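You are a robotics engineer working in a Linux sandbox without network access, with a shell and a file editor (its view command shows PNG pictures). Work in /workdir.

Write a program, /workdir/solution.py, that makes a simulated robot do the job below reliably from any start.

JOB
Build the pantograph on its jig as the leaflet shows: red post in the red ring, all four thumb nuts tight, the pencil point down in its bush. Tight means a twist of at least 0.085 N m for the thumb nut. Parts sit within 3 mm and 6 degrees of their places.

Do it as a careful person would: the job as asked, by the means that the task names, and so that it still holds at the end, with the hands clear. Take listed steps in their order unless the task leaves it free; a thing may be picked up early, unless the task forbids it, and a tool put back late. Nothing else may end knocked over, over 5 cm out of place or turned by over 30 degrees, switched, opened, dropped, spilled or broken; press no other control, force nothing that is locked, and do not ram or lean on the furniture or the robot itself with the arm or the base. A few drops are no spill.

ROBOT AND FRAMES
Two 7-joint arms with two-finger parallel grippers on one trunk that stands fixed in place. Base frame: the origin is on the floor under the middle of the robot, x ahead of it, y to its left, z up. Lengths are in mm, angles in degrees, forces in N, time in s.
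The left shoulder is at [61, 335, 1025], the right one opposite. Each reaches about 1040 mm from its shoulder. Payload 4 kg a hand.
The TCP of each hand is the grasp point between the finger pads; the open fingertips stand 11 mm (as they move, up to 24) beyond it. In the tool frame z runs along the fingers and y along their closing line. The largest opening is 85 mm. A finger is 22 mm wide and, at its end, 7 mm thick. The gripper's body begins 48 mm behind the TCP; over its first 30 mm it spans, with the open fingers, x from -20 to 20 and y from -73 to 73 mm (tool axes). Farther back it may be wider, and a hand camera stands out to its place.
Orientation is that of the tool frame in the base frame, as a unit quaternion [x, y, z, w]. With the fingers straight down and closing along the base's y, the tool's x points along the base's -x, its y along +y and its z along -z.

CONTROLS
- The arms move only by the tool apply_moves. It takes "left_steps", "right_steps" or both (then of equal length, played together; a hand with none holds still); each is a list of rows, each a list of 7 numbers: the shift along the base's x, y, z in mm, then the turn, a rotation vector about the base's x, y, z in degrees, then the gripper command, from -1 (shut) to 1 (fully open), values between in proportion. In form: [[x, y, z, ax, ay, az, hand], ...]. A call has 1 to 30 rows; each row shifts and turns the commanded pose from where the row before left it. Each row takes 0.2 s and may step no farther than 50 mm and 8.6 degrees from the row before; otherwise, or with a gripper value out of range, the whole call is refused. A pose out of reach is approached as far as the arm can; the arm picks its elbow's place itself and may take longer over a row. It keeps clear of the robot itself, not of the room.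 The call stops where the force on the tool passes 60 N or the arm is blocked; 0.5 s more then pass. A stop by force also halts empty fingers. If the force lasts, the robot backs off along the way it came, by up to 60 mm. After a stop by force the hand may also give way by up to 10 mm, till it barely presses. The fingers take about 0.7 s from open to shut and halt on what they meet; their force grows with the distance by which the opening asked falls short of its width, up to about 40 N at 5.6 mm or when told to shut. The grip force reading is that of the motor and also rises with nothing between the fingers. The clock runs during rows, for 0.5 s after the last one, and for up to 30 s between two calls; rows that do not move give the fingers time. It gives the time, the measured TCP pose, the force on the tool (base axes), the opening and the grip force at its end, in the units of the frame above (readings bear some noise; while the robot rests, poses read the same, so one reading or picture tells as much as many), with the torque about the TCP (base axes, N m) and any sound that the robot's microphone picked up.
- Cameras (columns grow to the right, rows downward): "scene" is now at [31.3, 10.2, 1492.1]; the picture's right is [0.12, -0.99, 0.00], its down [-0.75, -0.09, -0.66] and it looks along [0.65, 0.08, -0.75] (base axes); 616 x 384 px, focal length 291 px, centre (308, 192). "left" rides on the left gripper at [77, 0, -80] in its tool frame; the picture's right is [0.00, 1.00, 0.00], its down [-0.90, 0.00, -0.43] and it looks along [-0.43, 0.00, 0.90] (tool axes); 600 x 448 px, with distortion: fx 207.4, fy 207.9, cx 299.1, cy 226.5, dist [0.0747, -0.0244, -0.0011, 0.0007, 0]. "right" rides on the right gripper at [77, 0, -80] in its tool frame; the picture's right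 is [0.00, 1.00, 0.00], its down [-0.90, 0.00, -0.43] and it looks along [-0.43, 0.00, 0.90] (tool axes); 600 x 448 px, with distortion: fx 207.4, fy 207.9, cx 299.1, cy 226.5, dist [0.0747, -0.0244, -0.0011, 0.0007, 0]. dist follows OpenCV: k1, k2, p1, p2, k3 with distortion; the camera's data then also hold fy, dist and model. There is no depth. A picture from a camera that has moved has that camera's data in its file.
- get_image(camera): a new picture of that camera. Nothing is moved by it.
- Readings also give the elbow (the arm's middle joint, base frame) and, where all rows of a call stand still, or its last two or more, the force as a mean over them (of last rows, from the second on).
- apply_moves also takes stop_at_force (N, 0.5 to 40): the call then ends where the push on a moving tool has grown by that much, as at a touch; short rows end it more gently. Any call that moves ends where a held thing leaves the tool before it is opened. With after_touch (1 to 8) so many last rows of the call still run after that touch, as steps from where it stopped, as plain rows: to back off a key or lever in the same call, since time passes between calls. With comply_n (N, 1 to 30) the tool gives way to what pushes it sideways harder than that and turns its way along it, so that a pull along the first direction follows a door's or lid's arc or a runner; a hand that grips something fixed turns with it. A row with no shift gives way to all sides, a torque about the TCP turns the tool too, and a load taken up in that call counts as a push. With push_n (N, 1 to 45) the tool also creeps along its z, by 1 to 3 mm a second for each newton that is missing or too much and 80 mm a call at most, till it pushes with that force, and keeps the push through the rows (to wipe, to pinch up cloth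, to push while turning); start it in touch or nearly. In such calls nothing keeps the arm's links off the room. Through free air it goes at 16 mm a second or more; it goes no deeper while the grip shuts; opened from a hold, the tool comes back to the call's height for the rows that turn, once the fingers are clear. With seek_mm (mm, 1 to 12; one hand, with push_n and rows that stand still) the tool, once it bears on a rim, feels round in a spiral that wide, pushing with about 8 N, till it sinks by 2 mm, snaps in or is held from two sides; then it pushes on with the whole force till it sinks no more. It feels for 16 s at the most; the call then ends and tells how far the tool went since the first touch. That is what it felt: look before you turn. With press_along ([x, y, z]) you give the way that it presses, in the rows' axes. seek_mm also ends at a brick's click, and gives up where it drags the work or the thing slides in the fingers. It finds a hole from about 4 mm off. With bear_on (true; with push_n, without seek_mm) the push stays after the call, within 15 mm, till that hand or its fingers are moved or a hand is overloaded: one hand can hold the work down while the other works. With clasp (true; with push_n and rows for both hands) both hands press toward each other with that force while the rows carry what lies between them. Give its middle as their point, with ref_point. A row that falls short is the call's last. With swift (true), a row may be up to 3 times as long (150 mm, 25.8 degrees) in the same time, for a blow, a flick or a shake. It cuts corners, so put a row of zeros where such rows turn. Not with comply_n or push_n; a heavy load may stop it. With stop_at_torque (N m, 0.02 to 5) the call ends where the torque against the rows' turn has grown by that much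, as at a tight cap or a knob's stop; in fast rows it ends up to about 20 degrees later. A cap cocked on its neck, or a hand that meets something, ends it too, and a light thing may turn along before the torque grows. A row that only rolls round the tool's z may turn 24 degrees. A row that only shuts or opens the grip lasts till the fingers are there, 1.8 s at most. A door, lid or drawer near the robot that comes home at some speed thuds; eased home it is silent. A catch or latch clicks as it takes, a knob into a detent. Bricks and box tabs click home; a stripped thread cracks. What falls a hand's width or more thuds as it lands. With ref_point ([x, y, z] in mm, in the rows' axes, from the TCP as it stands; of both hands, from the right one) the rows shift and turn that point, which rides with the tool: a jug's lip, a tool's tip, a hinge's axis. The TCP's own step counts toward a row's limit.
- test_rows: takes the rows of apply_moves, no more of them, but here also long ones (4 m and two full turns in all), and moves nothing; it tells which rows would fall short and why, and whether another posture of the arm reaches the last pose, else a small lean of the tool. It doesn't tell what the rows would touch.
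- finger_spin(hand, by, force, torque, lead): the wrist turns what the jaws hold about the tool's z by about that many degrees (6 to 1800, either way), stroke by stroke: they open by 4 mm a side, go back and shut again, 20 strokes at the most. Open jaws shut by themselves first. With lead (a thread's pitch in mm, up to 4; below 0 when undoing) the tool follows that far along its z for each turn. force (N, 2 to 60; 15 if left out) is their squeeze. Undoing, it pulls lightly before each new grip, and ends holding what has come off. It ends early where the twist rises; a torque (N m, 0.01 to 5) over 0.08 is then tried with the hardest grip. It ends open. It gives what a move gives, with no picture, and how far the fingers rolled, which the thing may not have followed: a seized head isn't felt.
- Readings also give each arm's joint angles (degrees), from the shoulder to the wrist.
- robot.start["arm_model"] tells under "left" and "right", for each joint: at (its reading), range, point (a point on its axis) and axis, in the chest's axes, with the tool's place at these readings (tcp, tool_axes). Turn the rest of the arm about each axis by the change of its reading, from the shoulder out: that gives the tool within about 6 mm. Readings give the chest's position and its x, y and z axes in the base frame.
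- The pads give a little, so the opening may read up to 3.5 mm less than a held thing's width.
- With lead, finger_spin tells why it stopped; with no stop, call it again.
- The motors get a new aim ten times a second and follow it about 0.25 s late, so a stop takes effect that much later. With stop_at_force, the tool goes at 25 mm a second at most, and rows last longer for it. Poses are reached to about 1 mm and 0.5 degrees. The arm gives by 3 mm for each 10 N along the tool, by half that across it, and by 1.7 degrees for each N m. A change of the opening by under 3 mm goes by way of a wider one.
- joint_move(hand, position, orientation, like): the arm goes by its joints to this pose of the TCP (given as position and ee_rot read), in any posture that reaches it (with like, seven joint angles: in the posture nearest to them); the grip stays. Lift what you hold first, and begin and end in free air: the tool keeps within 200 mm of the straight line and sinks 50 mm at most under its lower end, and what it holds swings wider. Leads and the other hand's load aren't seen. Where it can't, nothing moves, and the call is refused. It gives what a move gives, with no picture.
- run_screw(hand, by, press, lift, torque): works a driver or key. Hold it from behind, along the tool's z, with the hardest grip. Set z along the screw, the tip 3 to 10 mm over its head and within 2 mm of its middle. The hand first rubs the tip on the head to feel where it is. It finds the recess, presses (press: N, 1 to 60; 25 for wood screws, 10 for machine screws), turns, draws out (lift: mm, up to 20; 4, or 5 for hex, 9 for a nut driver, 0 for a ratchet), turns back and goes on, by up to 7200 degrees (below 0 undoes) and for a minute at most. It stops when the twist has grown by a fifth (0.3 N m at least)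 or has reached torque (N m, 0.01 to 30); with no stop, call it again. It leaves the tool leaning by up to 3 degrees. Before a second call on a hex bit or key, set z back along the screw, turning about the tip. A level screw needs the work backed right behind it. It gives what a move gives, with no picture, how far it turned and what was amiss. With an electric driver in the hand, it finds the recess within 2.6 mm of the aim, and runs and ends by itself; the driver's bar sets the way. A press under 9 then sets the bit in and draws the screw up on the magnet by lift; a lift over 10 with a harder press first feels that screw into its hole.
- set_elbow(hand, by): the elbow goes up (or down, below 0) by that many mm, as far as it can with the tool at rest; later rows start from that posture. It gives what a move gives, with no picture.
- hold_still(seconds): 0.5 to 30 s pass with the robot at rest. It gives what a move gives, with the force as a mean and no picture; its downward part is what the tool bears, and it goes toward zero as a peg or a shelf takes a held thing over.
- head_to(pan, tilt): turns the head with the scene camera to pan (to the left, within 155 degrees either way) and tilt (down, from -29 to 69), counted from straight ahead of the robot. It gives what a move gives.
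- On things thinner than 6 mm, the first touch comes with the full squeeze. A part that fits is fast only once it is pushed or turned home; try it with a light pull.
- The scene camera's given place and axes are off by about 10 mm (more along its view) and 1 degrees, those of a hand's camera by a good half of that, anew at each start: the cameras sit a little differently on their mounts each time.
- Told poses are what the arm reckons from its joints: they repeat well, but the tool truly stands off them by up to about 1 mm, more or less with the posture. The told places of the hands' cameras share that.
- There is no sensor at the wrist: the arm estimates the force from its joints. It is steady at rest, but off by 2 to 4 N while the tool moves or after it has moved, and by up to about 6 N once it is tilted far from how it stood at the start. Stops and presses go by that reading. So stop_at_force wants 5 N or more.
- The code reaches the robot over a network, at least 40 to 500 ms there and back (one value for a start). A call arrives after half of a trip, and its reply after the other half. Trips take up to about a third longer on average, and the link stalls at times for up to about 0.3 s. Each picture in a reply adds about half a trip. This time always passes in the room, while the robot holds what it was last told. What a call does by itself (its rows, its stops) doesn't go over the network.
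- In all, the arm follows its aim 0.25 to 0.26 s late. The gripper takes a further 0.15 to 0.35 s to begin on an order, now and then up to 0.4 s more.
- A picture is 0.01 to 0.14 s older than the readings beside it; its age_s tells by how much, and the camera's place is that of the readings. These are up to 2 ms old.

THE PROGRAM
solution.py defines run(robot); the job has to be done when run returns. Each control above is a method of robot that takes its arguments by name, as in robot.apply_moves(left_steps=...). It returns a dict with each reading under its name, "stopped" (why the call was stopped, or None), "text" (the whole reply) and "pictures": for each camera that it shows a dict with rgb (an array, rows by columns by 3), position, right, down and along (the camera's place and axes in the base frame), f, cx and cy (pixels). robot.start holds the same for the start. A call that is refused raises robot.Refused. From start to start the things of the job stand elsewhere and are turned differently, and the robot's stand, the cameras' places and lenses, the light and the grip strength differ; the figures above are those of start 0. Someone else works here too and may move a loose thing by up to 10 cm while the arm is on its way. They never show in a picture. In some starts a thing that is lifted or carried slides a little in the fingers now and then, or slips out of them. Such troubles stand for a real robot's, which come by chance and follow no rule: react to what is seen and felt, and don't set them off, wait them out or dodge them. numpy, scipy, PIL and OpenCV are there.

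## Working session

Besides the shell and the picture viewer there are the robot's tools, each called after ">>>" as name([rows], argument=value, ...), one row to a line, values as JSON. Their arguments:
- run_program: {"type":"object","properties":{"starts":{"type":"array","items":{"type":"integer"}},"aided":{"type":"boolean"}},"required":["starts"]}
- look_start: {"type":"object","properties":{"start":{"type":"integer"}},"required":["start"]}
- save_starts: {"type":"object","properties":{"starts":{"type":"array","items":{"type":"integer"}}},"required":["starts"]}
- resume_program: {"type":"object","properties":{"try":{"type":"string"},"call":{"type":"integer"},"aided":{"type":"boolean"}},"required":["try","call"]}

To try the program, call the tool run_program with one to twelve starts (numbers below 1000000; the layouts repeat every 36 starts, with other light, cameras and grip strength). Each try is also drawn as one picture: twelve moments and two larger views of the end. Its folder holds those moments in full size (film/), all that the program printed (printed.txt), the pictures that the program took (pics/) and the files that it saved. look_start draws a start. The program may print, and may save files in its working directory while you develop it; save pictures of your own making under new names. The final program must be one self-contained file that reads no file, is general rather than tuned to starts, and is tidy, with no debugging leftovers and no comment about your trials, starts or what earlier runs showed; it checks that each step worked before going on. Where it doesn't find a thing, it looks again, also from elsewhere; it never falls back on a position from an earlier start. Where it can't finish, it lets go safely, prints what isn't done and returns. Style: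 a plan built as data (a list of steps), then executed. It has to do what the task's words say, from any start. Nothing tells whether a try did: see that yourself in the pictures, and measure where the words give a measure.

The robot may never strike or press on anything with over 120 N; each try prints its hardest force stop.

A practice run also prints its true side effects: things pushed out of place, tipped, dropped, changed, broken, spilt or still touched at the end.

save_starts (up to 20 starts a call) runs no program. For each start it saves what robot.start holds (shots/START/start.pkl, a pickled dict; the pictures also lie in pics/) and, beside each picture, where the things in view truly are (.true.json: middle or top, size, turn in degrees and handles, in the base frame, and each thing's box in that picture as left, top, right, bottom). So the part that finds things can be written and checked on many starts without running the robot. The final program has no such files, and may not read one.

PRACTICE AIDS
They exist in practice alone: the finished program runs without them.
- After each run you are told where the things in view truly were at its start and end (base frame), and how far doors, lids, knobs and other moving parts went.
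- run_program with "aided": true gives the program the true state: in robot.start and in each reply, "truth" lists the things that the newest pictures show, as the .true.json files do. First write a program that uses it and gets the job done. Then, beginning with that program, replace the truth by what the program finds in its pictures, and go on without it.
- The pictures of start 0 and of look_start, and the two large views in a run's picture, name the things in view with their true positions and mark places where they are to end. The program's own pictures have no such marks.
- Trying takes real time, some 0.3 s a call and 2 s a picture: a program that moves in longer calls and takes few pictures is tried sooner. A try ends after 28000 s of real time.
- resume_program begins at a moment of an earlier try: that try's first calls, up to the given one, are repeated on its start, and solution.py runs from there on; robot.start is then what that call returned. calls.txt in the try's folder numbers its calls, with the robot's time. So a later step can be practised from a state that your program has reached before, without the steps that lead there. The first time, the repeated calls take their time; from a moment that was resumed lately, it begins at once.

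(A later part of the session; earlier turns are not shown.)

```bash
cd /workdir && cat src/j_job.py
```

```text
# ---------------------------------------------------------------- building

NUT_TRAVEL = 6.0  # from resting on the stud to seated, at a pitch of 1 mm
TIGHT = 0.12  # N m; leaves a margin for the noise of the reading


class Builder(Bench):
    """The skills that the plan calls."""

    def __init__(self, robot):
        super().__init__(robot)
        self.carried = None

    def choose_move(self, part):
        self.know_table()
        things = [thing for thing in self.loose if thing.shape is part.shape]
        in_the_way = [thing for thing in things if part.distance(thing.cloud).min() < 8]
        if not things:
            raise Trouble(f"no loose {KINDS[part.shape].name} is to be seen")
        move = best_move(self.arms, {thing: self.terrain(thing) for thing in in_the_way or things}, part)
        if move.cost >= FUTILE:
            raise NoRoom(f"there is no room to grip the {KINDS[part.shape].name}")
        return move

    def pick(self, move):
        """Look once more from just above the thing, go down round it and shut the fingers."""
        arm, thing, name = move.arm, move.thing, KINDS[move.thing.shape].name
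        terrain, tool = self.terrain(thing), thing.pose @ move.hold
        hovers = np.array([tool @ frame(-Z * HOVER), shifted(tool, Z * HOVER)])
        gap = opening(terrain, tool[None], move.width)[1][0]
        hover = hovers[np.argmin(terrain.crowding(hovers, gap) + [0, 1])]
        self.travel(arm, hover, gap)
        if not self.confirm(thing, arm.look()):
            if not self.confirm(thing, self.look_at(arm, thing.middle, 150 + thing.shape.radius / 2)):
                raise Trouble(f"the {name} is no longer where it was")
            self.travel(arm, hover, gap)
        tool = thing.pose @ move.hold
        arm.move(raised(tool, arm.aim[2, 3]), step=15)
        arm.move(shifted(tool, Z * 22), step=10, rest=1)
        if arm.feel(-Z * 22, 8, 4):
            if arm.aim[2, 3] > tool[2, 3] + 2:
                raise Trouble(f"the fingers met something over the {name}")
            arm.move(shifted(arm.aim, Z * 0.7))
        arm.grip(0)
        self.check_held(move)
        self.carried = move

    def confirm(self, thing, view):
        """Whether a picture shows a thing where it was thought to lie; if so, it also tells the place more exactly."""
        found = fit(thing.shape, thing.pose, [view], GROUNDED, (6, 4, 3, 2, 1.5), self.screens(thing))
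        if found.score < 0.33 or np.linalg.norm(carry(found.pose, thing.shape.heart) - thing.heart) > 5:
            return False
        thing.pose = found.pose
        return True

    @staticmethod
    def check_held(move):
        """On the way to its place a part has to be held by the very faces that were meant."""
        if not (move.width - 2.2 if move.final else EMPTY) < move.arm.width < move.width + 2.2:
            raise Trouble(f"the {KINDS[move.thing.shape].name} is not rightly between the fingers")

    def put(self, move):
        """Carry the thing to the end of a move, lower it by feel and let go."""
        arm, thing, tool = move.arm, move.thing, move.end @ move.hold
        terrain = self.terrain(thing)
        depth = max(0, -terrain.headroom(carry(move.end, thing.shape.cloud), 5)[0])
        self.travel(arm, shifted(tool, Z * (depth + 7)), move=move)
        self.check_held(move)
        arm.move(shifted(tool, Z * (depth + 7)), rest=1)
        arm.feel(-Z * (depth + 7 + (4 if thing.shape is NUT else 0.5)), 7)
        if move.final:
            self.work_in(arm, KINDS[thing.shape], tool[2, 3], depth)
        self.carried, thing.pose = None, move.end
        arm.grip(opening(terrain, tool[None], move.width)[1][0])
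        arm.move(shifted(arm.aim, Z * HOVER), step=9, rest=2)

    @staticmethod
    def work_in(arm, kind, height, depth):
        """If the hand has stopped short of a height, feel round till the part goes in; it has a depth to sink."""
        if arm.pose[2, 3] > height + depth + 3:
            raise Trouble(f"something is in the way of the {kind.name}")
        if arm.pose[2, 3] > height + kind.leeway:
            arm.seek(3)
        if arm.pose[2, 3] > height + 3.5:
            raise Trouble(f"the {kind.name} does not go in")

    def inspect(self, part):
        """The part as slanting views from both sides show it in or over its place; None if it is not there."""
        def rise(found):
            return found.pose[2, 3] - part.pose[2, 3]

        views = [self.look_at(self.busy, part.middle, 170 + part.shape.radius / 2, slant=slant) for slant in (-35, 35)]
        screens = near(part, [JIG, *JIG_FITTINGS, *self.built])
        fits = [fit(part.shape, shifted(part.pose, Z * lift), views, SEATED, (5, 4, 3, 2, 1.5), screens,
                    camera_slack=0.45) for lift in (0, 6, 12)]
        best = max(fits, key=lambda found: found.score - abs(rise(found)) / 50)
        return Thing(part.shape, best.pose) if best.score > 0.5 and rise(best) > -4.5 else None

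    def set_in(self, part, again=False):
        """Bring a part to its place and see that it sits there."""
        seen = self.inspect(part) if again else None
        if not sits(seen, part):
            self.bring(part, seen)
        self.built.append(part)

    def bring(self, part, stray):
        """Move a loose thing to a part's place, with new grips on the way if need be; a stray one is already near."""
        if stray:
            self.survey([stray])
        for _ in range(4):
            move = self.choose_move(part)
            self.pick(move)
            self.put(move)
            if move.final:
                break
        if not (move.final and sits(self.inspect(part), part)):
            raise Trouble(f"the {KINDS[part.shape].name} does not sit in its place")
        self.loose.remove(move.thing)

    def fasten(self, nut, again=False):
        """Set a thumb nut on its stud, run it down and tighten it."""
        self.built = [part for part in self.built if part is not nut]
        resting, halfway = (Thing(NUT, shifted(nut.pose, Z * NUT_TRAVEL * share)) for share in (1, 0.5))
        seen = self.inspect(halfway) if again else None
        if not sits(seen, halfway, NUT_TRAVEL):
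            self.bring(resting, seen)
        self.built.append(nut)
        self.screw(nut)

    def screw(self, nut):
        """Run a nut down with a light grip, which slips on a seated nut, and then tighten it."""
        self.know_table()
        cost, arm, arc, angle = plan_stroke(self.arms, self.terrain(nut), nut)
        if cost > FUTILE:
            raise NoRoom("there is no room to turn the thumb nut")
        self.travel(arm, shifted(arc[0], Z * 24), NUT_OPEN)
        arm.move(shifted(arc[0], Z * 24))
        if arm.feel(-Z * 24, 8, 4):
            raise Trouble("the fingers met something over the thumb nut")
        for turns in (NUT_TRAVEL + 0.4, 1.5, 1.5, 3):
            try:
                for _ in range(int(np.ceil(turns * 360 / angle))):
                    arm.glide(arm.rows(arc, NUT_LIGHT) + arm.rows(arc[::-1], NUT_OPEN))
            except Slipped:
                rewind(arm, arc)
            tight = self.tighten(arm, nut, arc)
            if tight:
                break
        arm.move(shifted(arm.aim, Z * HOVER), step=9)
        if not (tight and sits(self.inspect(nut), nut)):
            raise Trouble("the thumb nut does not come tight on its seat")

    def tighten(self, arm, nut, arc):
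        """Whether the nut comes to stand a good twist three times; the twist varies as the pads slide on its knurl."""
        stood = 0
        for angle in (32, 24, 16, 28, 20, 12):
            stood += self.twist(arm, nut, angle) > TIGHT
            rewind(arm, arc)
            if stood == 3:
                break
        return stood == 3

    def twist(self, arm, nut, angle):
        """Turn on with the hardest grip; the twist is what the wrist sheds as the fingers open."""
        def torque():
            first = arm.read("torque")[2]
            self.link.call("hold_still", seconds=0.5)
            return (first + arm.read("torque")[2]) / 2

        if abs(arm.grip(0) - NUT_WIDTH) > 2.2:
            raise Trouble("the thumb nut is not between the fingers")
        with suppress(Slipped):
            arm.glide(arm.rows(spun(arm.aim, nut.middle, -Z * np.arange(4, angle + 1, 4)[:, None])))
        loaded = torque()
        arm.grip(NUT_OPEN)
        return loaded - torque()

    def recover(self):
        """After a trouble: put down what is held, lift the hand clear and forget where things lay."""
        arm, move = self.busy, self.carried
        if move and arm.grip(0) > EMPTY:
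            try:
                self.put(to_spare(move._replace(width=round(arm.width)), self.terrain(move.thing)))
            except Trouble:
                if arm.grip(0) > EMPTY:
                    arm.feel(-Z * (arm.aim[2, 3] - TABLE), 7, 4)
        self.carried, self.loose = None, None
        arm.grip(min(max(arm.gap, arm.width + 6), WIDEST))
        arm.move(raised(arm.aim, min(arm.aim[2, 3] + HOVER, 120)), step=9)


def sits(seen, part, within=3):
    return seen is not None and np.linalg.norm(seen.middle - part.middle) < within \
        and np.linalg.norm(turn_of(seen.pose[:3, :3] @ part.pose[:3, :3].T)) < 5


def rewind(arm, arc):
    """Open the fingers and go back along an arc to its beginning."""
    reached = np.argmin(np.linalg.norm(arc - arm.aim, axis=(1, 2)))
    arm.glide(arm.rows([arm.aim, *through([arm.aim, arc[reached]]), *arc[reached::-1]], NUT_OPEN))


# ---------------------------------------------------------------- the plan

def post_at(shape, joint):
    return Thing(shape, frame([*JOINTS[joint], -14]))


def bar_between(shape, start, end, height):
    return Thing(shape, frame([*np.add(start, end) / 2, height], turn(Z * heading(np.subtract(end, start)))))


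class Task:
    """Something to do: in words, and as a skill of the builder with its arguments."""

    def __init__(self, words, skill, *arguments):
        self.words, self.skill, self.arguments = words, skill, arguments


LOWER, UPPER = 10, 16

# The steps of the leaflet. Within a step the order of the tasks is free.
PLAN = [
    [Task("find the jig", Builder.locate_jig)],
    [Task("set the red post in the red ring", Builder.set_in, post_at(RED_POST, "ring")),
     *(Task(f"set a black post in the {joint} pocket", Builder.set_in, post_at(BLACK_POST, joint))
       for joint in ("far", "left", "right"))],
    [Task("lay the plain long bar on the pivot, the left post and the far post", Builder.set_in,
          bar_between(LONG_BAR, PIVOT, JOINTS["far"], LOWER)),
     Task("lay a short bar on the red post and the right post", Builder.set_in,
          bar_between(SHORT_BAR, JOINTS["ring"], JOINTS["right"], LOWER))],
    [Task("lay a short bar on the red post and the left post", Builder.set_in,
          bar_between(SHORT_BAR, JOINTS["ring"], JOINTS["left"], UPPER)),
     Task("lay the long bar with the bush on the far post and the right post", Builder.set_in,
          bar_between(BUSH_BAR, JOINTS["far"], BUSH, UPPER))],
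    [Task(f"screw a thumb nut tight on the {joint} post", Builder.fasten, Thing(NUT, frame([*place, 23])))
     for joint, place in JOINTS.items()],
    [Task("set the pencil in the bush, point down", Builder.set_in, Thing(PENCIL, frame([*BUSH, 0])))],
]
ATTEMPTS = 8


def carry_out(builder, step):
    """Try each task of a step till its check says that it is done; return those that are not."""
    todo, troubles = list(step), Counter()
    while todo and troubles[todo[0]] < ATTEMPTS:
        task = todo[0]
        try:
            if troubles[task]:
                builder.recover()
            task.skill(builder, *task.arguments, again=troubles[task] > 0)
            todo.pop(0)
        except Trouble as trouble:
            print(f"Trying to {task.words}: {trouble}.")
            troubles[task] += 1
            if isinstance(trouble, NoRoom):
                todo.append(todo.pop(0))
    return todo


def run(robot):
    builder, undone = Builder(robot), []
    for step in PLAN:
        undone += step if undone else carry_out(builder, step)
    try:
        if undone:
            builder.recover()
        builder.use(None)
    except Trouble as trouble:
        print(f"Taking the hands away: {trouble}.")
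    print(f"Not done: {'; '.join(task.words for task in undone)}." if undone else "The pantograph is built.")
```

```bash
cd /workdir && kill 8224; cat src/a_head.py src/b_arm.py
```

```text
"""Build the pantograph on its jig.

Both hand cameras are calibrated on the jig. Every part is then found in pictures, gripped in a way that
clears the bench and that the arm can also reach at the part's place, set in by feel, and checked.
Lengths are in mm and angles in degrees; poses are 4x4 matrices in the frame of the jig, whose
origin is the middle of the red ring, with x toward the far pocket and z up.
"""
from collections import Counter, namedtuple
from contextlib import suppress
from functools import cached_property, lru_cache, partial
import itertools
from itertools import product

import cv2
import numpy as np
from scipy import ndimage
from scipy.spatial.transform import Rotation
from scipy.stats import qmc

X, Y, Z = np.eye(3)
DOWN = np.diag([-1.0, 1.0, -1.0])


class Trouble(Exception):
    """An attempt went wrong; its task may look again and retry."""


class NoWay(Trouble):
    """The hand cannot get to a pose from where it is."""


class NoRoom(Trouble):
    """A part cannot be gripped where it lies."""


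class Slipped(Trouble):
    """What the fingers held did not go along with them."""


# ---------------------------------------------------------------- geometry

def unit(v):
    return v / (np.linalg.norm(v, axis=-1, keepdims=True) + 1e-12)


def turn(vector):
    """Rotation matrix of a rotation vector in degrees."""
    return Rotation.from_rotvec(np.asarray(vector, float), degrees=True).as_matrix()


def turn_of(matrix):
    return Rotation.from_matrix(matrix).as_rotvec(degrees=True)


def frame(position=(0, 0, 0), rotation=np.eye(3)):
    position, rotation = np.asarray(position, float), np.asarray(rotation)
    pose = np.zeros(np.broadcast_shapes(position.shape[:-1], rotation.shape[:-2]) + (4, 4))
    pose[..., :3, :3], pose[..., :3, 3], pose[..., 3, 3] = rotation, position, 1
    return pose


def inverse(pose):
    return np.linalg.inv(pose)


def carry(pose, points):
    """Points given in the frame of a pose (or of many poses), in the outer frame."""
    points = np.asarray(points, float)
    if points.ndim == 1:
        return pose[..., :3, :3] @ points + pose[..., :3, 3]
    return points @ np.swapaxes(pose[..., :3, :3], -1, -2) + pose[..., None, :3, 3]


def shifted(pose, by):
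    return frame(by) @ pose


def spun(pose, about, vector):
    """A pose turned about a fixed point."""
    return frame(about, turn(vector)) @ frame(-np.asarray(about)) @ pose


def wrap(angle, period=360):
    return (angle + period / 2) % period - period / 2


def heading(vector):
    return np.degrees(np.arctan2(vector[..., 1], vector[..., 0]))


def angle_between(a, b):
    return np.degrees(np.arccos(np.clip((unit(a) * unit(b)).sum(-1), -1, 1)))


def pointing(toward=0, lean=0, roll=0):
    """Fingers down, tipped by `lean` toward a heading; at a roll of 180 the camera is on the upper side."""
    return turn(Z * toward) @ turn(-Y * lean) @ DOWN @ turn(Z * roll)


def swing_twist(rotation):
    """Split a tool orientation into a tilt from straight down and a turn about the vertical."""
    swing = unit(np.cross(-Z, rotation[:, 2])) * angle_between(-Z, rotation[:, 2])
    return swing, heading((turn(-swing) @ rotation @ DOWN)[:, 0])


# ---------------------------------------------------------------- arms

UPPER_ARM, FOREARM, WRIST_TO_TCP = 420.8, 314.4, 309.5
WIDEST, EMPTY = 85.0, 3.0
TURN_STEP = 8.4


def tip_reach(gap):
    """How far the fingertips stand beyond the TCP at an opening."""
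    return np.interp(gap, [0, 14, 21, 30, 40, 50, 68, 85], [23.9, 24.2, 24.1, 23.4, 22.3, 20.8, 16.9, 11.3])


def between(start, goal, step, long_way=False):
    """Poses from one to another, in steps that a row can take."""
    (swing0, twist0), (swing1, twist1) = swing_twist(start[:3, :3]), swing_twist(goal[:3, :3])
    shift, swing, twist = goal[:3, 3] - start[:3, 3], swing1 - swing0, wrap(twist1 - twist0)
    twist -= np.copysign(360, twist) * long_way
    least = max(np.linalg.norm(shift) / step, (abs(twist) + np.linalg.norm(swing)) / TURN_STEP / 1.5, 1)
    for steps in itertools.count(int(np.ceil(least))):
        shares = np.arange(steps + 1)[:, None] / steps
        turns = turn(swing0 + shares * swing) @ turn(Z * (twist0 + shares * twist)) @ DOWN
        if np.linalg.norm(turn_of(turns[1:] @ turns[:-1].transpose(0, 2, 1)), axis=1).max() <= TURN_STEP:
            return frame(start[:3, 3] + shares * shift, turns)


def through(poses, step=45):
    """Small steps from the first pose through the others."""
    return [pose for last, goal in zip(poses, poses[1:]) for pose in between(last, goal, step)[1:]]


class Link:
    """The robot together with its newest readings."""

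    def __init__(self, robot):
        self.robot, self.reading = robot, robot.start

    def call(self, control, **arguments):
        try:
            reply = getattr(self.robot, control)(**arguments)
        except self.robot.Refused as refusal:
            raise Trouble(f"{control} was refused: {refusal}") from refusal
        if "left_position" in reply:
            self.reading = reply
        return reply


class Arm:
    """One arm: its commanded pose (aim), its opening (gap), its camera and what it can reach.

    Its poses are given in the frame `origin`, which becomes the jig's frame as this arm measures it.
    """

    def __init__(self, link, name):
        self.link, self.name = link, name
        self.side = 1 if name == "left" else -1
        start = link.robot.start
        self.shoulder = np.add(start["chest position"], [*start["arm_model"][name]["point"][0][:2], 0])
        self.origin, self.camera_error, self.white = np.eye(4), np.eye(4), np.ones(3)
        self.aim, self.gap = self.pose, WIDEST

    def move_origin(self, pose):
        self.origin = self.origin @ pose
        self.aim, self.shoulder = inverse(pose) @ self.aim, carry(inverse(pose), self.shoulder)

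    def read(self, what):
        return np.array(self.link.reading[f"{self.name}_{what}"])

    @property
    def pose(self):
        return inverse(self.origin) @ frame(self.read("position"), Rotation.from_quat(self.read("ee_rot")).as_matrix())

    @property
    def width(self):
        return float(self.read("gripper_width"))

    def posture(self, poses):
        """Shoulder-to-wrist distance, wrist bend, wrist roll and forearm roll, with the elbow up."""
        along = poses[..., :3, 2]
        to_wrist = poses[..., :3, 3] - WRIST_TO_TCP * along - self.shoulder
        stretch = np.linalg.norm(to_wrist, axis=-1)
        line = unit(to_wrist)
        up = unit(Z - line * line[..., 2:])
        ahead = (stretch ** 2 + UPPER_ARM ** 2 - FOREARM ** 2) / (2 * stretch)
        above = np.sqrt(np.maximum(UPPER_ARM ** 2 - ahead ** 2, 0))
        forearm = to_wrist - ahead[..., None] * line - above[..., None] * up
        hinge = np.cross(along, forearm)
        roll = np.arctan2((hinge * poses[..., :3, 0]).sum(-1), (hinge * poses[..., :3, 1]).sum(-1))
        return (stretch, angle_between(forearm, along), self.side * np.degrees(roll),
                angle_between(hinge, np.cross(line, up)))

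    def strain(self, poses):
        """Zero for easy poses, one at the limit of reach or of a wrist joint."""
        stretch, bend, roll, forearm_roll = self.posture(poses)
        return np.max([(stretch - 690) / 36, (430 - stretch) / 80, (bend - 95) / 15, (25 - bend) / 15,
                       (abs(roll) - 140) / 25, (forearm_roll - 60) / 35, 0 * roll], axis=0)

    def sweep(self, goals, step=45):
        """Small steps from the aim through some poses, turning each time the way that the wrist's range allows."""
        path, roll = [self.aim], self.read("joint angles")[6]
        for goal in goals:
            way = between(path[-1], goal, step)
            rolls = np.r_[roll, self.posture(way)[2]]
            if abs(np.unwrap(rolls, period=360)[-1]) > 180:
                way = between(path[-1], goal, step, long_way=True)
            path, roll = [*path, *way[1:]], rolls[-1]
        return path

    def raise_elbow(self):
        """The elbow sinks aside as the arm works; bring it back over the line from shoulder to wrist."""
        for _ in range(4):
            across = unit(np.cross(Z, carry(self.pose, -WRIST_TO_TCP * Z) - self.shoulder))
            if abs(across @ (carry(inverse(self.origin), self.read("elbow")) - self.shoulder)) < 60:
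                break
            self.link.call("set_elbow", hand=self.name, by=100)

    def rows(self, path, gap=None):
        """One row for each pose of a path; the aim follows the rows as they are rounded."""
        self.gap = self.gap if gap is None else gap
        rows, aim = [], self.origin @ self.aim
        for pose in path:
            pose = self.origin @ pose
            row = np.round([*(pose[:3, 3] - aim[:3, 3]), *turn_of(pose[:3, :3] @ aim[:3, :3].T)], 1)
            aim = frame(aim[:3, 3] + row[:3], turn(row[3:]) @ aim[:3, :3])
            rows.append([*row.tolist(), round(2 * self.gap / WIDEST - 1, 3)])
        self.aim = inverse(self.origin) @ aim
        return rows

    def play(self, rows, **options):
        """Play rows; tell whether they were stopped."""
        for first in range(0, len(rows), 30):
            reply = self.link.call("apply_moves", **{f"{self.name}_steps": rows[first:first + 30]}, **options)
            if "out of reach" in reply["text"]:
                self.aim = self.pose
                raise Trouble(f"the {self.name} hand came to the end of its reach")
            if reply["stopped"]:
                return True
        return False

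    def glide(self, rows):
        """Play rows that should meet nothing."""
        if self.play(rows):
            self.aim, why = self.pose, self.link.reading["stopped"]
            raise (Slipped if "left the tool" in why else Trouble)(why)

    def move(self, pose, gap=None, step=45, rest=0):
        self.glide(self.rows(through([self.aim, pose], step) + [pose] * rest, gap))

    def grip(self, gap):
        self.move(self.aim, gap=gap)
        return self.width

    def feel(self, shift, force=6, step=2):
        """Go along a line until something is touched; tell whether that happened."""
        start, way = self.aim, unit(np.asarray(shift, float))
        touched = self.play(self.rows(through([start, shifted(start, shift)], step)), stop_at_force=force)
        if touched:
            self.aim = shifted(start, way * (way @ (self.pose[:3, 3] - start[:3, 3])))
        return touched

    def seek(self, radius, force=9):
        """Press down and feel round for the hole."""
        self.play(self.rows([self.aim] * 2), push_n=force, seek_mm=radius, press_along=[0, 0, -1])
        self.aim = self.pose

    def true_up(self):
        """Correct the aim, which drifts with every stop; the arm has to be at rest."""
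        drift = inverse(self.aim) @ self.pose
        self.aim = self.aim @ frame(drift[:3, 3] / 2, turn(turn_of(drift[:3, :3]) / 2))

    def look(self):
        return View(self, self.link.call("get_image", camera=self.name)["pictures"][self.name])
```

```bash
cd /workdir && cat src/c_shape.py src/d_view.py
```

```text
# ---------------------------------------------------------------- shapes

class Solid:
    """A convex body between a lower and an upper outline: its face planes and points along its edges."""

    def __init__(self, low, high, spacing=3):
        next_low, next_high = np.roll(low, -1, axis=0), np.roll(high, -1, axis=0)
        sides = unit(np.cross(next_low + next_high - low - high, high - low))
        up = np.tile(Z, (len(low), 1))
        self.normals = np.vstack([sides, -Z, Z])
        self.offsets = np.r_[(sides * low).sum(1), -low[0, 2], high[0, 2]]
        starts = np.vstack([low, high, low])
        spans = np.vstack([next_low, next_high, high]) - starts
        counts = np.ceil(np.linalg.norm(spans, axis=1) / spacing).astype(int)
        edge = np.repeat(np.arange(len(starts)), counts)
        shares = np.concatenate([(np.arange(count) + 0.5) / count for count in counts])
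        self.corners = np.vstack([low, high])
        self.points, self.tangents = starts[edge] + shares[:, None] * spans[edge], unit(spans)[edge]
        self.faces = np.stack([np.vstack([sides] * 3), np.vstack([-up, up, np.roll(sides, 1, axis=0)])], 1)[edge]

    def entry(self, eye, rays):
        """After how many times its length each ray from an eye enters the body; infinite where it misses."""
        speed = rays @ self.normals.T
        reach = (self.offsets - self.normals @ eye) / np.where(speed == 0, 1e-9, speed)
        first = np.where(speed < 0, reach, 0).max(-1)
        return np.where(first < np.where(speed >= 0, reach, np.inf).min(-1), first, np.inf)


def level(outline, z):
    return np.c_[outline, np.full(len(outline), float(z))]


def rectangle(x, y):
    return np.array([[x[0], y[0]], [x[1], y[0]], [x[1], y[1]], [x[0], y[1]]], float)


def circle(count):
    angles = np.arange(count) * 2 * np.pi / count
    return np.c_[np.cos(angles), np.sin(angles)]


def box(x, y, z, spacing=3):
    return Solid(level(rectangle(x, y), z[0]), level(rectangle(x, y), z[1]), spacing)


def cone(radii, z, at=(0, 0), sides=16, spacing=3):
    return Solid(*(level(circle(sides) * radius + at, height) for radius, height in zip(radii, z)), spacing)


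def slab(length):
    """A bar with rounded corners."""
    arcs = circle(16)[np.arange(4)[:, None] * 4 + np.arange(5) - 16] * 7
    middles = np.array([[1, 1], [-1, 1], [-1, -1], [1, -1]]) * [length / 2 - 7, 3]
    outline = (arcs + middles[:, None]).reshape(-1, 2)
    return Solid(level(outline, 0), level(outline, BAR_THICKNESS), 5)


class Shape:
    """A body made of solids; `tone` names the picture channel in which it is bright."""

    def __init__(self, *solids, tone=None):
        self.solids, self.tone = solids, tone
        self.points, self.tangents, self.faces, self.corners = (
            np.concatenate([getattr(solid, name) for solid in solids])
            for name in ("points", "tangents", "faces", "corners"))
        self.cloud = np.vstack([self.points, self.corners])
        self.middle = (self.corners.min(0) + self.corners.max(0)) / 2
        self.top = np.r_[self.middle[:2], self.corners[:, 2].max()]
        self.radius = np.linalg.norm(self.corners - self.middle, axis=1).max()

    def distance(self, points):
        """About how far each point is outside the body."""
        return np.min([(points @ solid.normals.T - solid.offsets).max(-1) for solid in self.solids], axis=0)

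    def entry(self, eye, points):
        return np.min([solid.entry(eye, points - eye) for solid in self.solids], axis=0)

    @cached_property
    def probes(self):
        """Points scattered inside the body, and points scattered closely round it."""
        points = qmc.Halton(3, scramble=False).random(6000) * (np.ptp(self.corners, axis=0) + 16)
        points += self.corners.min(0) - 8
        distance = self.distance(points)
        return points[distance < -1.2][:60], points[(distance > 3.5) & (distance < 8)][:300]

    @cached_property
    def heart(self):
        """The middle of the body's bulk."""
        return np.median(self.probes[0], axis=0)

    def contours(self, eye):
        """The outline seen from an eye: tone, points, tangents and outward directions."""
        facing = np.einsum("nfk,nk->nf", self.faces, eye - self.points) > 0
        rim = facing[:, 0] != facing[:, 1]
        points, tangents = self.points[rim], self.tangents[rim]
        outward = unit(np.cross(tangents, points - eye))
        outward *= np.sign((outward * self.faces[rim].sum(1)).sum(1))[:, None]
        free = np.isinf(self.entry(eye, points + outward))
        return [(self.tone, points[free], tangents[free], outward[free])]


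class Bar(Shape):
    """A bar shows by the rim of its lit face; its sides are in shade."""

    def __init__(self, length, *bush):
        super().__init__(slab(length), *bush, tone="wood")
        self.length = length

    def contours(self, eye):
        board = self.solids[0]
        rim = board.faces[:, 1, 2] * eye[2] > 0
        for bush in self.solids[1:]:
            rim &= np.isinf(bush.entry(eye, board.points - eye))
        return [(self.tone, board.points[rim], board.tangents[rim], board.faces[rim, 0])]


class Thing:
    """A shape at a pose, and how well pictures agreed with that."""

    def __init__(self, shape, pose=np.eye(4), score=1.0):
        self.shape, self.pose, self.score = shape, pose, score

    @property
    def heart(self):
        return carry(self.pose, self.shape.heart)

    @property
    def middle(self):
        return carry(self.pose, self.shape.middle)

    @property
    def cloud(self):
        return carry(self.pose, self.shape.cloud)

    def distance(self, points):
        return self.shape.distance(carry(inverse(self.pose), points))

    def heights(self, places):
        """How high its top is over level places."""
        eye, back = self.middle + 1e6 * Z, inverse(self.pose)
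        return eye[2] * (1 - self.shape.entry(carry(back, eye), carry(back, level(places, 0))))

    def hides(self, eye, points):
        """Which points it screens from an eye."""
        rays = unit(points - eye)
        hidden = np.linalg.norm(np.cross(rays, self.middle - eye), axis=1) < self.shape.radius
        if hidden.any():
            back = inverse(self.pose)
            hidden[hidden] = self.shape.entry(carry(back, eye), carry(back, (points - 3 * rays)[hidden])) < 1
        return hidden


class JigMarks:
    """What shows on the jig's top: its rim, the pockets and the red ring."""

    middle = np.array([85.0, 0, 0])

    def __init__(self):
        ring = level(circle(20), 0)
        self.lines = [("light", *self.square_rims([box(*JIG_TOP, (-1, 0), 18)])),
                      ("dark", *self.square_rims([box((x - POCKET, x + POCKET), (y - POCKET, y + POCKET), (-1, 0), 5)
                                                  for x, y in JOINTS.values()])),
                      ("red", np.vstack([ring * 14.45, ring * 11.45]), np.vstack([np.cross(Z, ring)] * 2),
                       np.vstack([ring, -ring]))]

    @staticmethod
    def square_rims(solids):
        shape = Shape(*solids)
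        top = shape.points[:, 2] == 0
        return shape.points[top], shape.tangents[top], shape.faces[top, 0]

    def contours(self, eye):
        return self.lines


@lru_cache(maxsize=None)
def hand_shape(gap):
    """The gripper at an opening, in the tool frame: fingers first, then body, camera and wrist."""
    def both(inner, outer):
        return (inner, outer), (-outer, -inner)

    tip, half = tip_reach(gap), gap / 2
    pads = [box((-11, 11), y, (tip - 38, tip)) for y in both(half, half + 7.5)]
    backs = [box((-8, 8), y, (tip - 38, tip - 4), 4) for y in both(half + 7, half + 13)]
    knuckles = [Solid(level(rectangle((-20, 20), root), -70), level(rectangle((-16, 16), end), tip - 38), 10)
                for root, end in zip(both(10, 66 + gap / 10), both(half + 2, half + 31))]
    return Shape(*pads, *backs, *knuckles,
                 box((-20, 20), (-30, 30), (-70, -47), 15), box((-20, 20), (-72, 72), (-98, -70), 15),
                 cone((46, 38), (-330, -88), sides=10, spacing=40), box((-58, -36), (-20, 20), (-126, -80), 15),
                 Solid(level(rectangle((65, 104), (-24, 24)), -120), level(rectangle((70, 96), (-24, 24)), -78), 15),
                 box((0, 94), (-46, 46), (-190, -135), 25))


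# ---------------------------------------------------------------- the kit and its bench

TABLE = -18.0
JIG_TOP = (-24, 193.6), (-130, 130)
JOINTS = {"ring": (0, 0), "left": (84.8, 53), "right": (84.8, -53), "far": (169.6, 0)}
PIVOT, BUSH = (0, 106), (0, -106)
POCKET = 7.42
BAR_THICKNESS = 6.0

JIG_MARKS = JigMarks()
POST_BODY = box((-7, 7), (-7, 7), (5, 23)), cone((3.5, 3.5), (23, 35)), cone((2.75, 2.75), (35, 45.5))
BLACK_POST = Shape(*POST_BODY, cone((3, 5), (0, 5)), tone="post")
RED_POST = Shape(*POST_BODY, cone((0.5, 4), (0, 5)), tone="post")
SHORT_BAR, LONG_BAR = Bar(120), Bar(220)
BUSH_BAR = Bar(220, cone((7, 7), (6, 20), at=(100, 0)))
NUT = Shape(cone((10.5, 10.5), (2, 10.5), sides=24), cone((10.5, 7), (10.5, 12), sides=24), cone((7, 7), (0, 2)),
            tone="yellow")
PENCIL = Shape(cone((3.9, 3.9), (14, 85), sides=12), cone((0.5, 3.9), (0, 14), sides=12), tone="yellow")
BOARD = Shape(box((-120, 120), (-45, 45), (0, 20), 8), tone="brown")
REST = Shape(*(box((x - 5, x + 5), (-88, 88), (0, 14), 6) for x in (-40, 40)),
             *(box((-35, 35), (y - 5, y + 5), (0, 8), 6) for y in (-83, 83)), tone="brown")

JIG = Thing(Shape(box(*JIG_TOP, (TABLE, 0), 6)))
JIG_FITTINGS = [Thing(Shape(cone((11, 11), (0, 3)), cone((8, 8), (3, 10)), cone((3.5, 3.5), (10, 23.5))),
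                      frame([*PIVOT, 0])),
                Thing(Shape(cone((7, 7), (0, 16))), frame([29, -87, 0]))]
TABLE_TOP = np.array([[-67, -365], [79, -509], [621, 33], [79, 574], [-67, 432]])
DESK = Thing(Shape(Solid(level(TABLE_TOP, TABLE - 30), level(TABLE_TOP, TABLE), 1e3)))
LEAFLET = Thing(Shape(Solid(level(rectangle((220, 420), (-177, 247)), TABLE),
                            level(rectangle((400, 420), (-177, 247)), 250), 10)))
WALLS = [Thing(Shape(box((0, 900), (-2e3, 2e3), (-700, 2e3), 1e4)), frame([621, 33, 0], turn(Z * yaw)))
         for yaw in (45, -45)]


# ---------------------------------------------------------------- pictures

LIGHT, DARK, UNGREEN = (0.4, 0.5, 0.1), (-0.3, -0.5, -0.2), (0.5, -1.2, 0.5)
TONES = {"light": [LIGHT], "dark": [DARK], "red": [(1, -1, 0)], "wood": [(1, -0.2, -0.7), (0.6, 0, 0)],
         "yellow": [(0.4, 0.7, -1.1), (0.25, 0.25, 0), (-0.25, -0.25, 0)], "brown": [(1.2, -1.3, 0)],
         "post": [DARK, UNGREEN, (0.2, 0.2, 0.2)]}
COLOURS = ["post", "red", "yellow", "wood", "brown"]
SWAY = 0.5  # mm by which a camera may stand aside from where the arm reckons it
BLOOM = 0.3  # pixels by which blur may swell or shrink an outline

Fit = namedtuple("Fit", "pose score count camera_error")


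class View:
    """A picture of a hand camera."""

    def __init__(self, arm, picture):
        self.arm, self.picture, self.gap = arm, picture, arm.width
        self.rgb = np.ascontiguousarray(picture["rgb"])
        axes = Rotation.from_matrix(np.transpose([picture[name] for name in ("right", "down", "along")]))
        self.told = frame(picture["position"], axes.as_matrix())
        self.mount = inverse(arm.origin @ arm.pose) @ self.told

    @property
    def pose(self):
        return inverse(self.arm.origin) @ self.told @ self.arm.camera_error

    def project(self, points, camera=None):
        """Pixels of points; those that the lens cannot show land far outside."""
        camera, lens = self.pose if camera is None else camera, self.picture
        x, y, depth = np.moveaxis((points - camera[:3, 3]) @ camera[:3, :3], -1, 0)
        x, y = x / np.maximum(depth, 1), y / np.maximum(depth, 1)
        k1, k2, p1, p2, k3 = lens["dist"]
        r2 = x * x + y * y
        scale = 1 + r2 * (k1 + r2 * (k2 + r2 * k3))
        pixels = np.stack([lens["cx"] - 0.5 + lens["f"] * (x * scale + 2 * p1 * x * y + p2 * (r2 + 2 * x * x)),
                           lens["cy"] - 0.5 + lens["fy"] * (y * scale + 2 * p2 * x * y + p1 * (r2 + 2 * y * y))], -1)
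        return np.where(((depth < 1) | (r2 > 3.2))[..., None], -1e3, pixels)

    @cached_property
    def unhidden(self):
        """Where the picture is not covered by the hand itself."""
        mask = np.zeros(self.rgb.shape[:2], np.uint8)
        mask[4:-4, 4:-4] = 1
        for solid in hand_shape(round(self.gap)).solids[:8]:
            pixels = self.project(np.vstack([solid.corners, solid.points]), self.mount @ self.arm.camera_error)
            if (pixels[:, 0] > -999).any():
                cv2.fillConvexPoly(mask, cv2.convexHull(pixels[pixels[:, 0] > -999].round().astype(np.int32)), 0)
        return cv2.erode(mask, np.ones((5, 5), np.uint8))

    def shows(self, pixels):
        return sample(self.unhidden, pixels, cv2.INTER_NEAREST) > 0

    @cached_property
    def backdrop(self):
        """Where the picture would show the bare table, and where the jig's bare top, with nothing lying about."""
        lens, (height, width) = self.picture, self.rgb.shape[:2]
        pixels = np.stack(np.meshgrid(np.arange(1.0, width, 2), np.arange(1.0, height, 2)), -1).reshape(-1, 1, 2)
        matrix = np.array([[lens["f"], 0, lens["cx"]], [0, lens["fy"], lens["cy"]], [0, 0, 1]])
        rays = level(cv2.undistortPoints(pixels, matrix, np.array(lens["dist"]))[:, 0], 1) @ self.pose[:3, :3].T
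        eye, rays[:, 2] = self.pose[:3, 3], np.minimum(rays[:, 2], -0.01)
        on_table, on_jig = (eye + rays * ((z - eye[2]) / rays[:, 2:]) for z in (TABLE, 0))
        table = (DESK.distance(on_table - 5 * Z) < 0) & ~JIG.hides(eye, on_table) & ~LEAFLET.hides(eye, on_table)
        jig = JIG.distance(on_jig - 5 * Z) < 0
        for joint in JOINTS.values():
            jig &= np.linalg.norm(on_jig[:, :2] - joint, axis=1) > 15
        for fitting in JIG_FITTINGS:
            jig &= ~fitting.hides(eye, on_jig - 4 * Z)
        return [cv2.resize(cv2.erode(mask.reshape(height // 2, -1).astype(np.uint8), None), (width, height))
                for mask in (table, jig)]

    @cached_property
    def colours(self):
        """How much each pixel looks like each of COLOURS, from 0 to 1."""
        def shades(rgb):
            red, green, blue = np.moveaxis(np.log(rgb / self.arm.white + 10), -1, 0)
            return red - green, green - blue, green

        table, jig = self.backdrop
        redder, yellower, light = shades(cv2.GaussianBlur(self.rgb.astype(np.float32), (0, 0), 0.8))
        grey = ramp(abs(redder), 0.11, 0.06) * ramp(abs(yellower), 0.16, 0.08) * table
        dark = ramp(shades(cv2.medianBlur(self.rgb, 51))[2] - light, 0.2, 0.45) * ramp(redder, 0.14, 0.07)
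        red = ramp(redder - yellower / 2 + 0.15 * ramp(self.rgb[..., 0], 225.0, 250.0), 0.25, 0.4)  # glare pales it
        yellow = ramp(yellower, 0.36, 0.5)
        wood = ramp(yellower - redder, 0.02, 0.08) * ramp(redder, -0.09, -0.05) * ramp(yellower, 0.05, 0.12)
        post = np.max([grey, dark, red], axis=0) * np.maximum(table | jig, 0.3)
        return (np.dstack([post, red, yellow, wood * (1 - yellow), ramp(redder, 0.02, 0.08)]) * 255).astype(np.uint8)

    def colours_at(self, points):
        """Colours where points show, and the weight that this view has for them."""
        pixels = self.project(points)
        weight = self.shows(pixels) * ramp(np.linalg.norm(points - self.pose[:3, 3], axis=-1), 480, 250)
        return sample(self.colours, pixels) / 255, weight

    def edges(self, tone, pixels, normals, reach):
        """How far along each normal one of the tones falls most steeply, and by how much; in shade it counts more."""
        steps = np.arange(-reach - 2, reach + 2.1, 0.25)
        line = pixels[:, None] + normals[:, None] * steps[:, None]
        beside = normals[:, None, ::-1] * [1, -1]
        profile = sum(sample(self.rgb, line + beside * k) / 3 for k in (-1, 0, 1)) / self.arm.white
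        fall, steps = ((profile[:, :-8] - profile[:, 8:]) @ np.transpose(TONES[tone])).max(-1), steps[4:-4]
        best = np.argmax(fall * (1 - 0.4 * (steps / (reach + 1)) ** 2), axis=1)
        peak = fall[np.arange(len(fall)), best]
        weights = np.maximum(fall - peak[:, None] / 2, 0) * (abs(steps - steps[best, None]) < 1.3)
        shade = np.clip(110 / (sample(self.rgb, pixels + 2.5 * normals).mean(-1) + 15), 1, 2.5)
        return (weights * steps).sum(1) / (weights.sum(1) + 1e-9), peak * shade

    def from_above(self, low, high, z, pixel=1.0):
        """The picture laid flat on a level plane, which of it is valid, and each pixel's place."""
        places = np.stack(np.meshgrid(*(np.arange(a, b, pixel) for a, b in zip(low, high)), [z], indexing="ij"), -1)
        pixels = self.project(places[:, :, 0])
        return sample(self.rgb, pixels) / self.arm.white, self.shows(pixels), places[:, :, 0]


def ramp(value, none, full):
    return np.clip((value - none) / (full - none), 0, 1)


def sample(image, pixels, method=cv2.INTER_LINEAR):
    """The image's values at a list or a grid of pixels."""
    found = cv2.remap(image, pixels.reshape(-1, *pixels.shape[-2:]).astype(np.float32), None, method)
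    return found.reshape(pixels.shape[:-1] + image.shape[2:])


def nudge(vector):
    return frame(vector[:3], turn(vector[3:]))


def fit(model, pose, views, slack, reaches=(6, 4, 3, 2, 1.5), screens=(), camera_slack=1e-4):
    """Move a model till its contours lie on the pictures' edges.

    `slack` is how far it may be from `pose`, along and about the axes; `camera_slack` is the same for the camera on
    its mount. Each view may also sway a little. The score is the share of the contour in view that lies on an edge.
    """
    stiffness = np.r_[slack, np.broadcast_to(camera_slack, 6), BLOOM, np.full(2 * len(views), SWAY)] ** -2.0
    hinge = frame(carry(pose, model.middle))
    cameras, change = [view.pose for view in views], np.zeros(len(stiffness))
    for reach in reaches:
        moved, rows = hinge @ nudge(change[:6]) @ inverse(hinge) @ pose, [np.zeros((0, len(change) + 3))]
        for own, view, camera, sway in zip(np.eye(len(views)), views, cameras, change[13:].reshape(-1, 2)):
            for slopes, *found in match(model, moved, view, camera @ nudge(change[6:12] + [*sway, 0, 0, 0, 0]),
                                        reach, screens):
                rows.append(np.column_stack([slopes, np.kron(own, slopes[:, 6:8]), *found]))
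        slopes, (misses, strengths, clear) = np.vstack(rows)[:, :-3], np.vstack(rows)[:, -3:].T
        misses, trust = misses - change[12], ramp(strengths, 6, 18) * clear
        spread, step = np.hypot(0.7, np.linalg.norm(slopes[:, :3], axis=1) / 2), 0 * change
        for share in (0.6, 0.45, 0.35):
            scale = spread * reach * share
            weighted = slopes.T * trust / (scale ** 2 + (misses - slopes @ step) ** 2) / 4
            step = np.linalg.solve(weighted @ slopes + np.diag(stiffness), weighted @ misses - stiffness * change)
        change += step
    score = (trust * np.exp(-((misses - slopes @ step) / spread) ** 2)).sum() / max(clear.sum(), 0.6 * len(clear), 25)
    return Fit(hinge @ nudge(change[:6]) @ inverse(hinge) @ pose, score, clear.sum(), nudge(change[6:12]))


def match(model, pose, view, camera, reach, screens):
    """For each contour point in view: how it answers to the unknowns of `fit`, its miss, its edge's strength,
    and whether it is clear of the screens."""
    eye, middle = camera[:3, 3], carry(pose, model.middle)
    for tone, points, tangents, outward in model.contours(carry(inverse(pose), eye)):
        if not len(points):
            continue
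        points, tangents, outward = carry(pose, points), tangents @ pose[:3, :3].T, outward @ pose[:3, :3].T
        pixels = view.project(points + np.vstack([0 * X, X, Y, Z])[:, None] / 10, camera)
        seen = view.shows(pixels[0]) & (pixels[..., 0].min(0) > 0)
        if seen.any():
            clear = ~np.any([screen.hides(eye, points[seen]) for screen in screens] + [~seen[seen]], axis=0)
            points, motion = points[seen], (pixels[1:] - pixels[0])[:, seen] * 10
            normals = unit(np.einsum("knp,nk->np", motion, tangents[seen])[:, ::-1] * [1, -1])
            normals *= np.sign(np.einsum("knp,nk,np->n", motion, outward[seen], normals))[:, None]
            pull = np.einsum("knp,np->nk", motion, normals)
            slopes = np.c_[pull, np.radians(np.cross(points - middle, pull)), -pull @ camera[:3, :3],
                           -np.radians(np.cross(points - eye, pull)) @ camera[:3, :3], np.ones(len(pull))]
            yield slopes, *view.edges(tone, pixels[0, seen], normals, reach), clear


def blobs(mask, places, areas):
    """Middle, heading and length of the patches of a mask whose area in square mm is in a range."""
    labels, found = ndimage.label(mask)[0], []
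    pixel_area = (places[1, 1] - places[0, 0])[:2].prod()
    for number, window in enumerate(ndimage.find_objects(labels), 1):
        points = places[window][labels[window] == number]
        if areas[0] <= len(points) * pixel_area <= areas[1]:
            spread, directions = np.linalg.eigh(np.cov(points[:, :2].T))
            found.append((points.mean(0), heading(directions[:, 1]), np.sqrt(12 * spread[1])))
    return found
```

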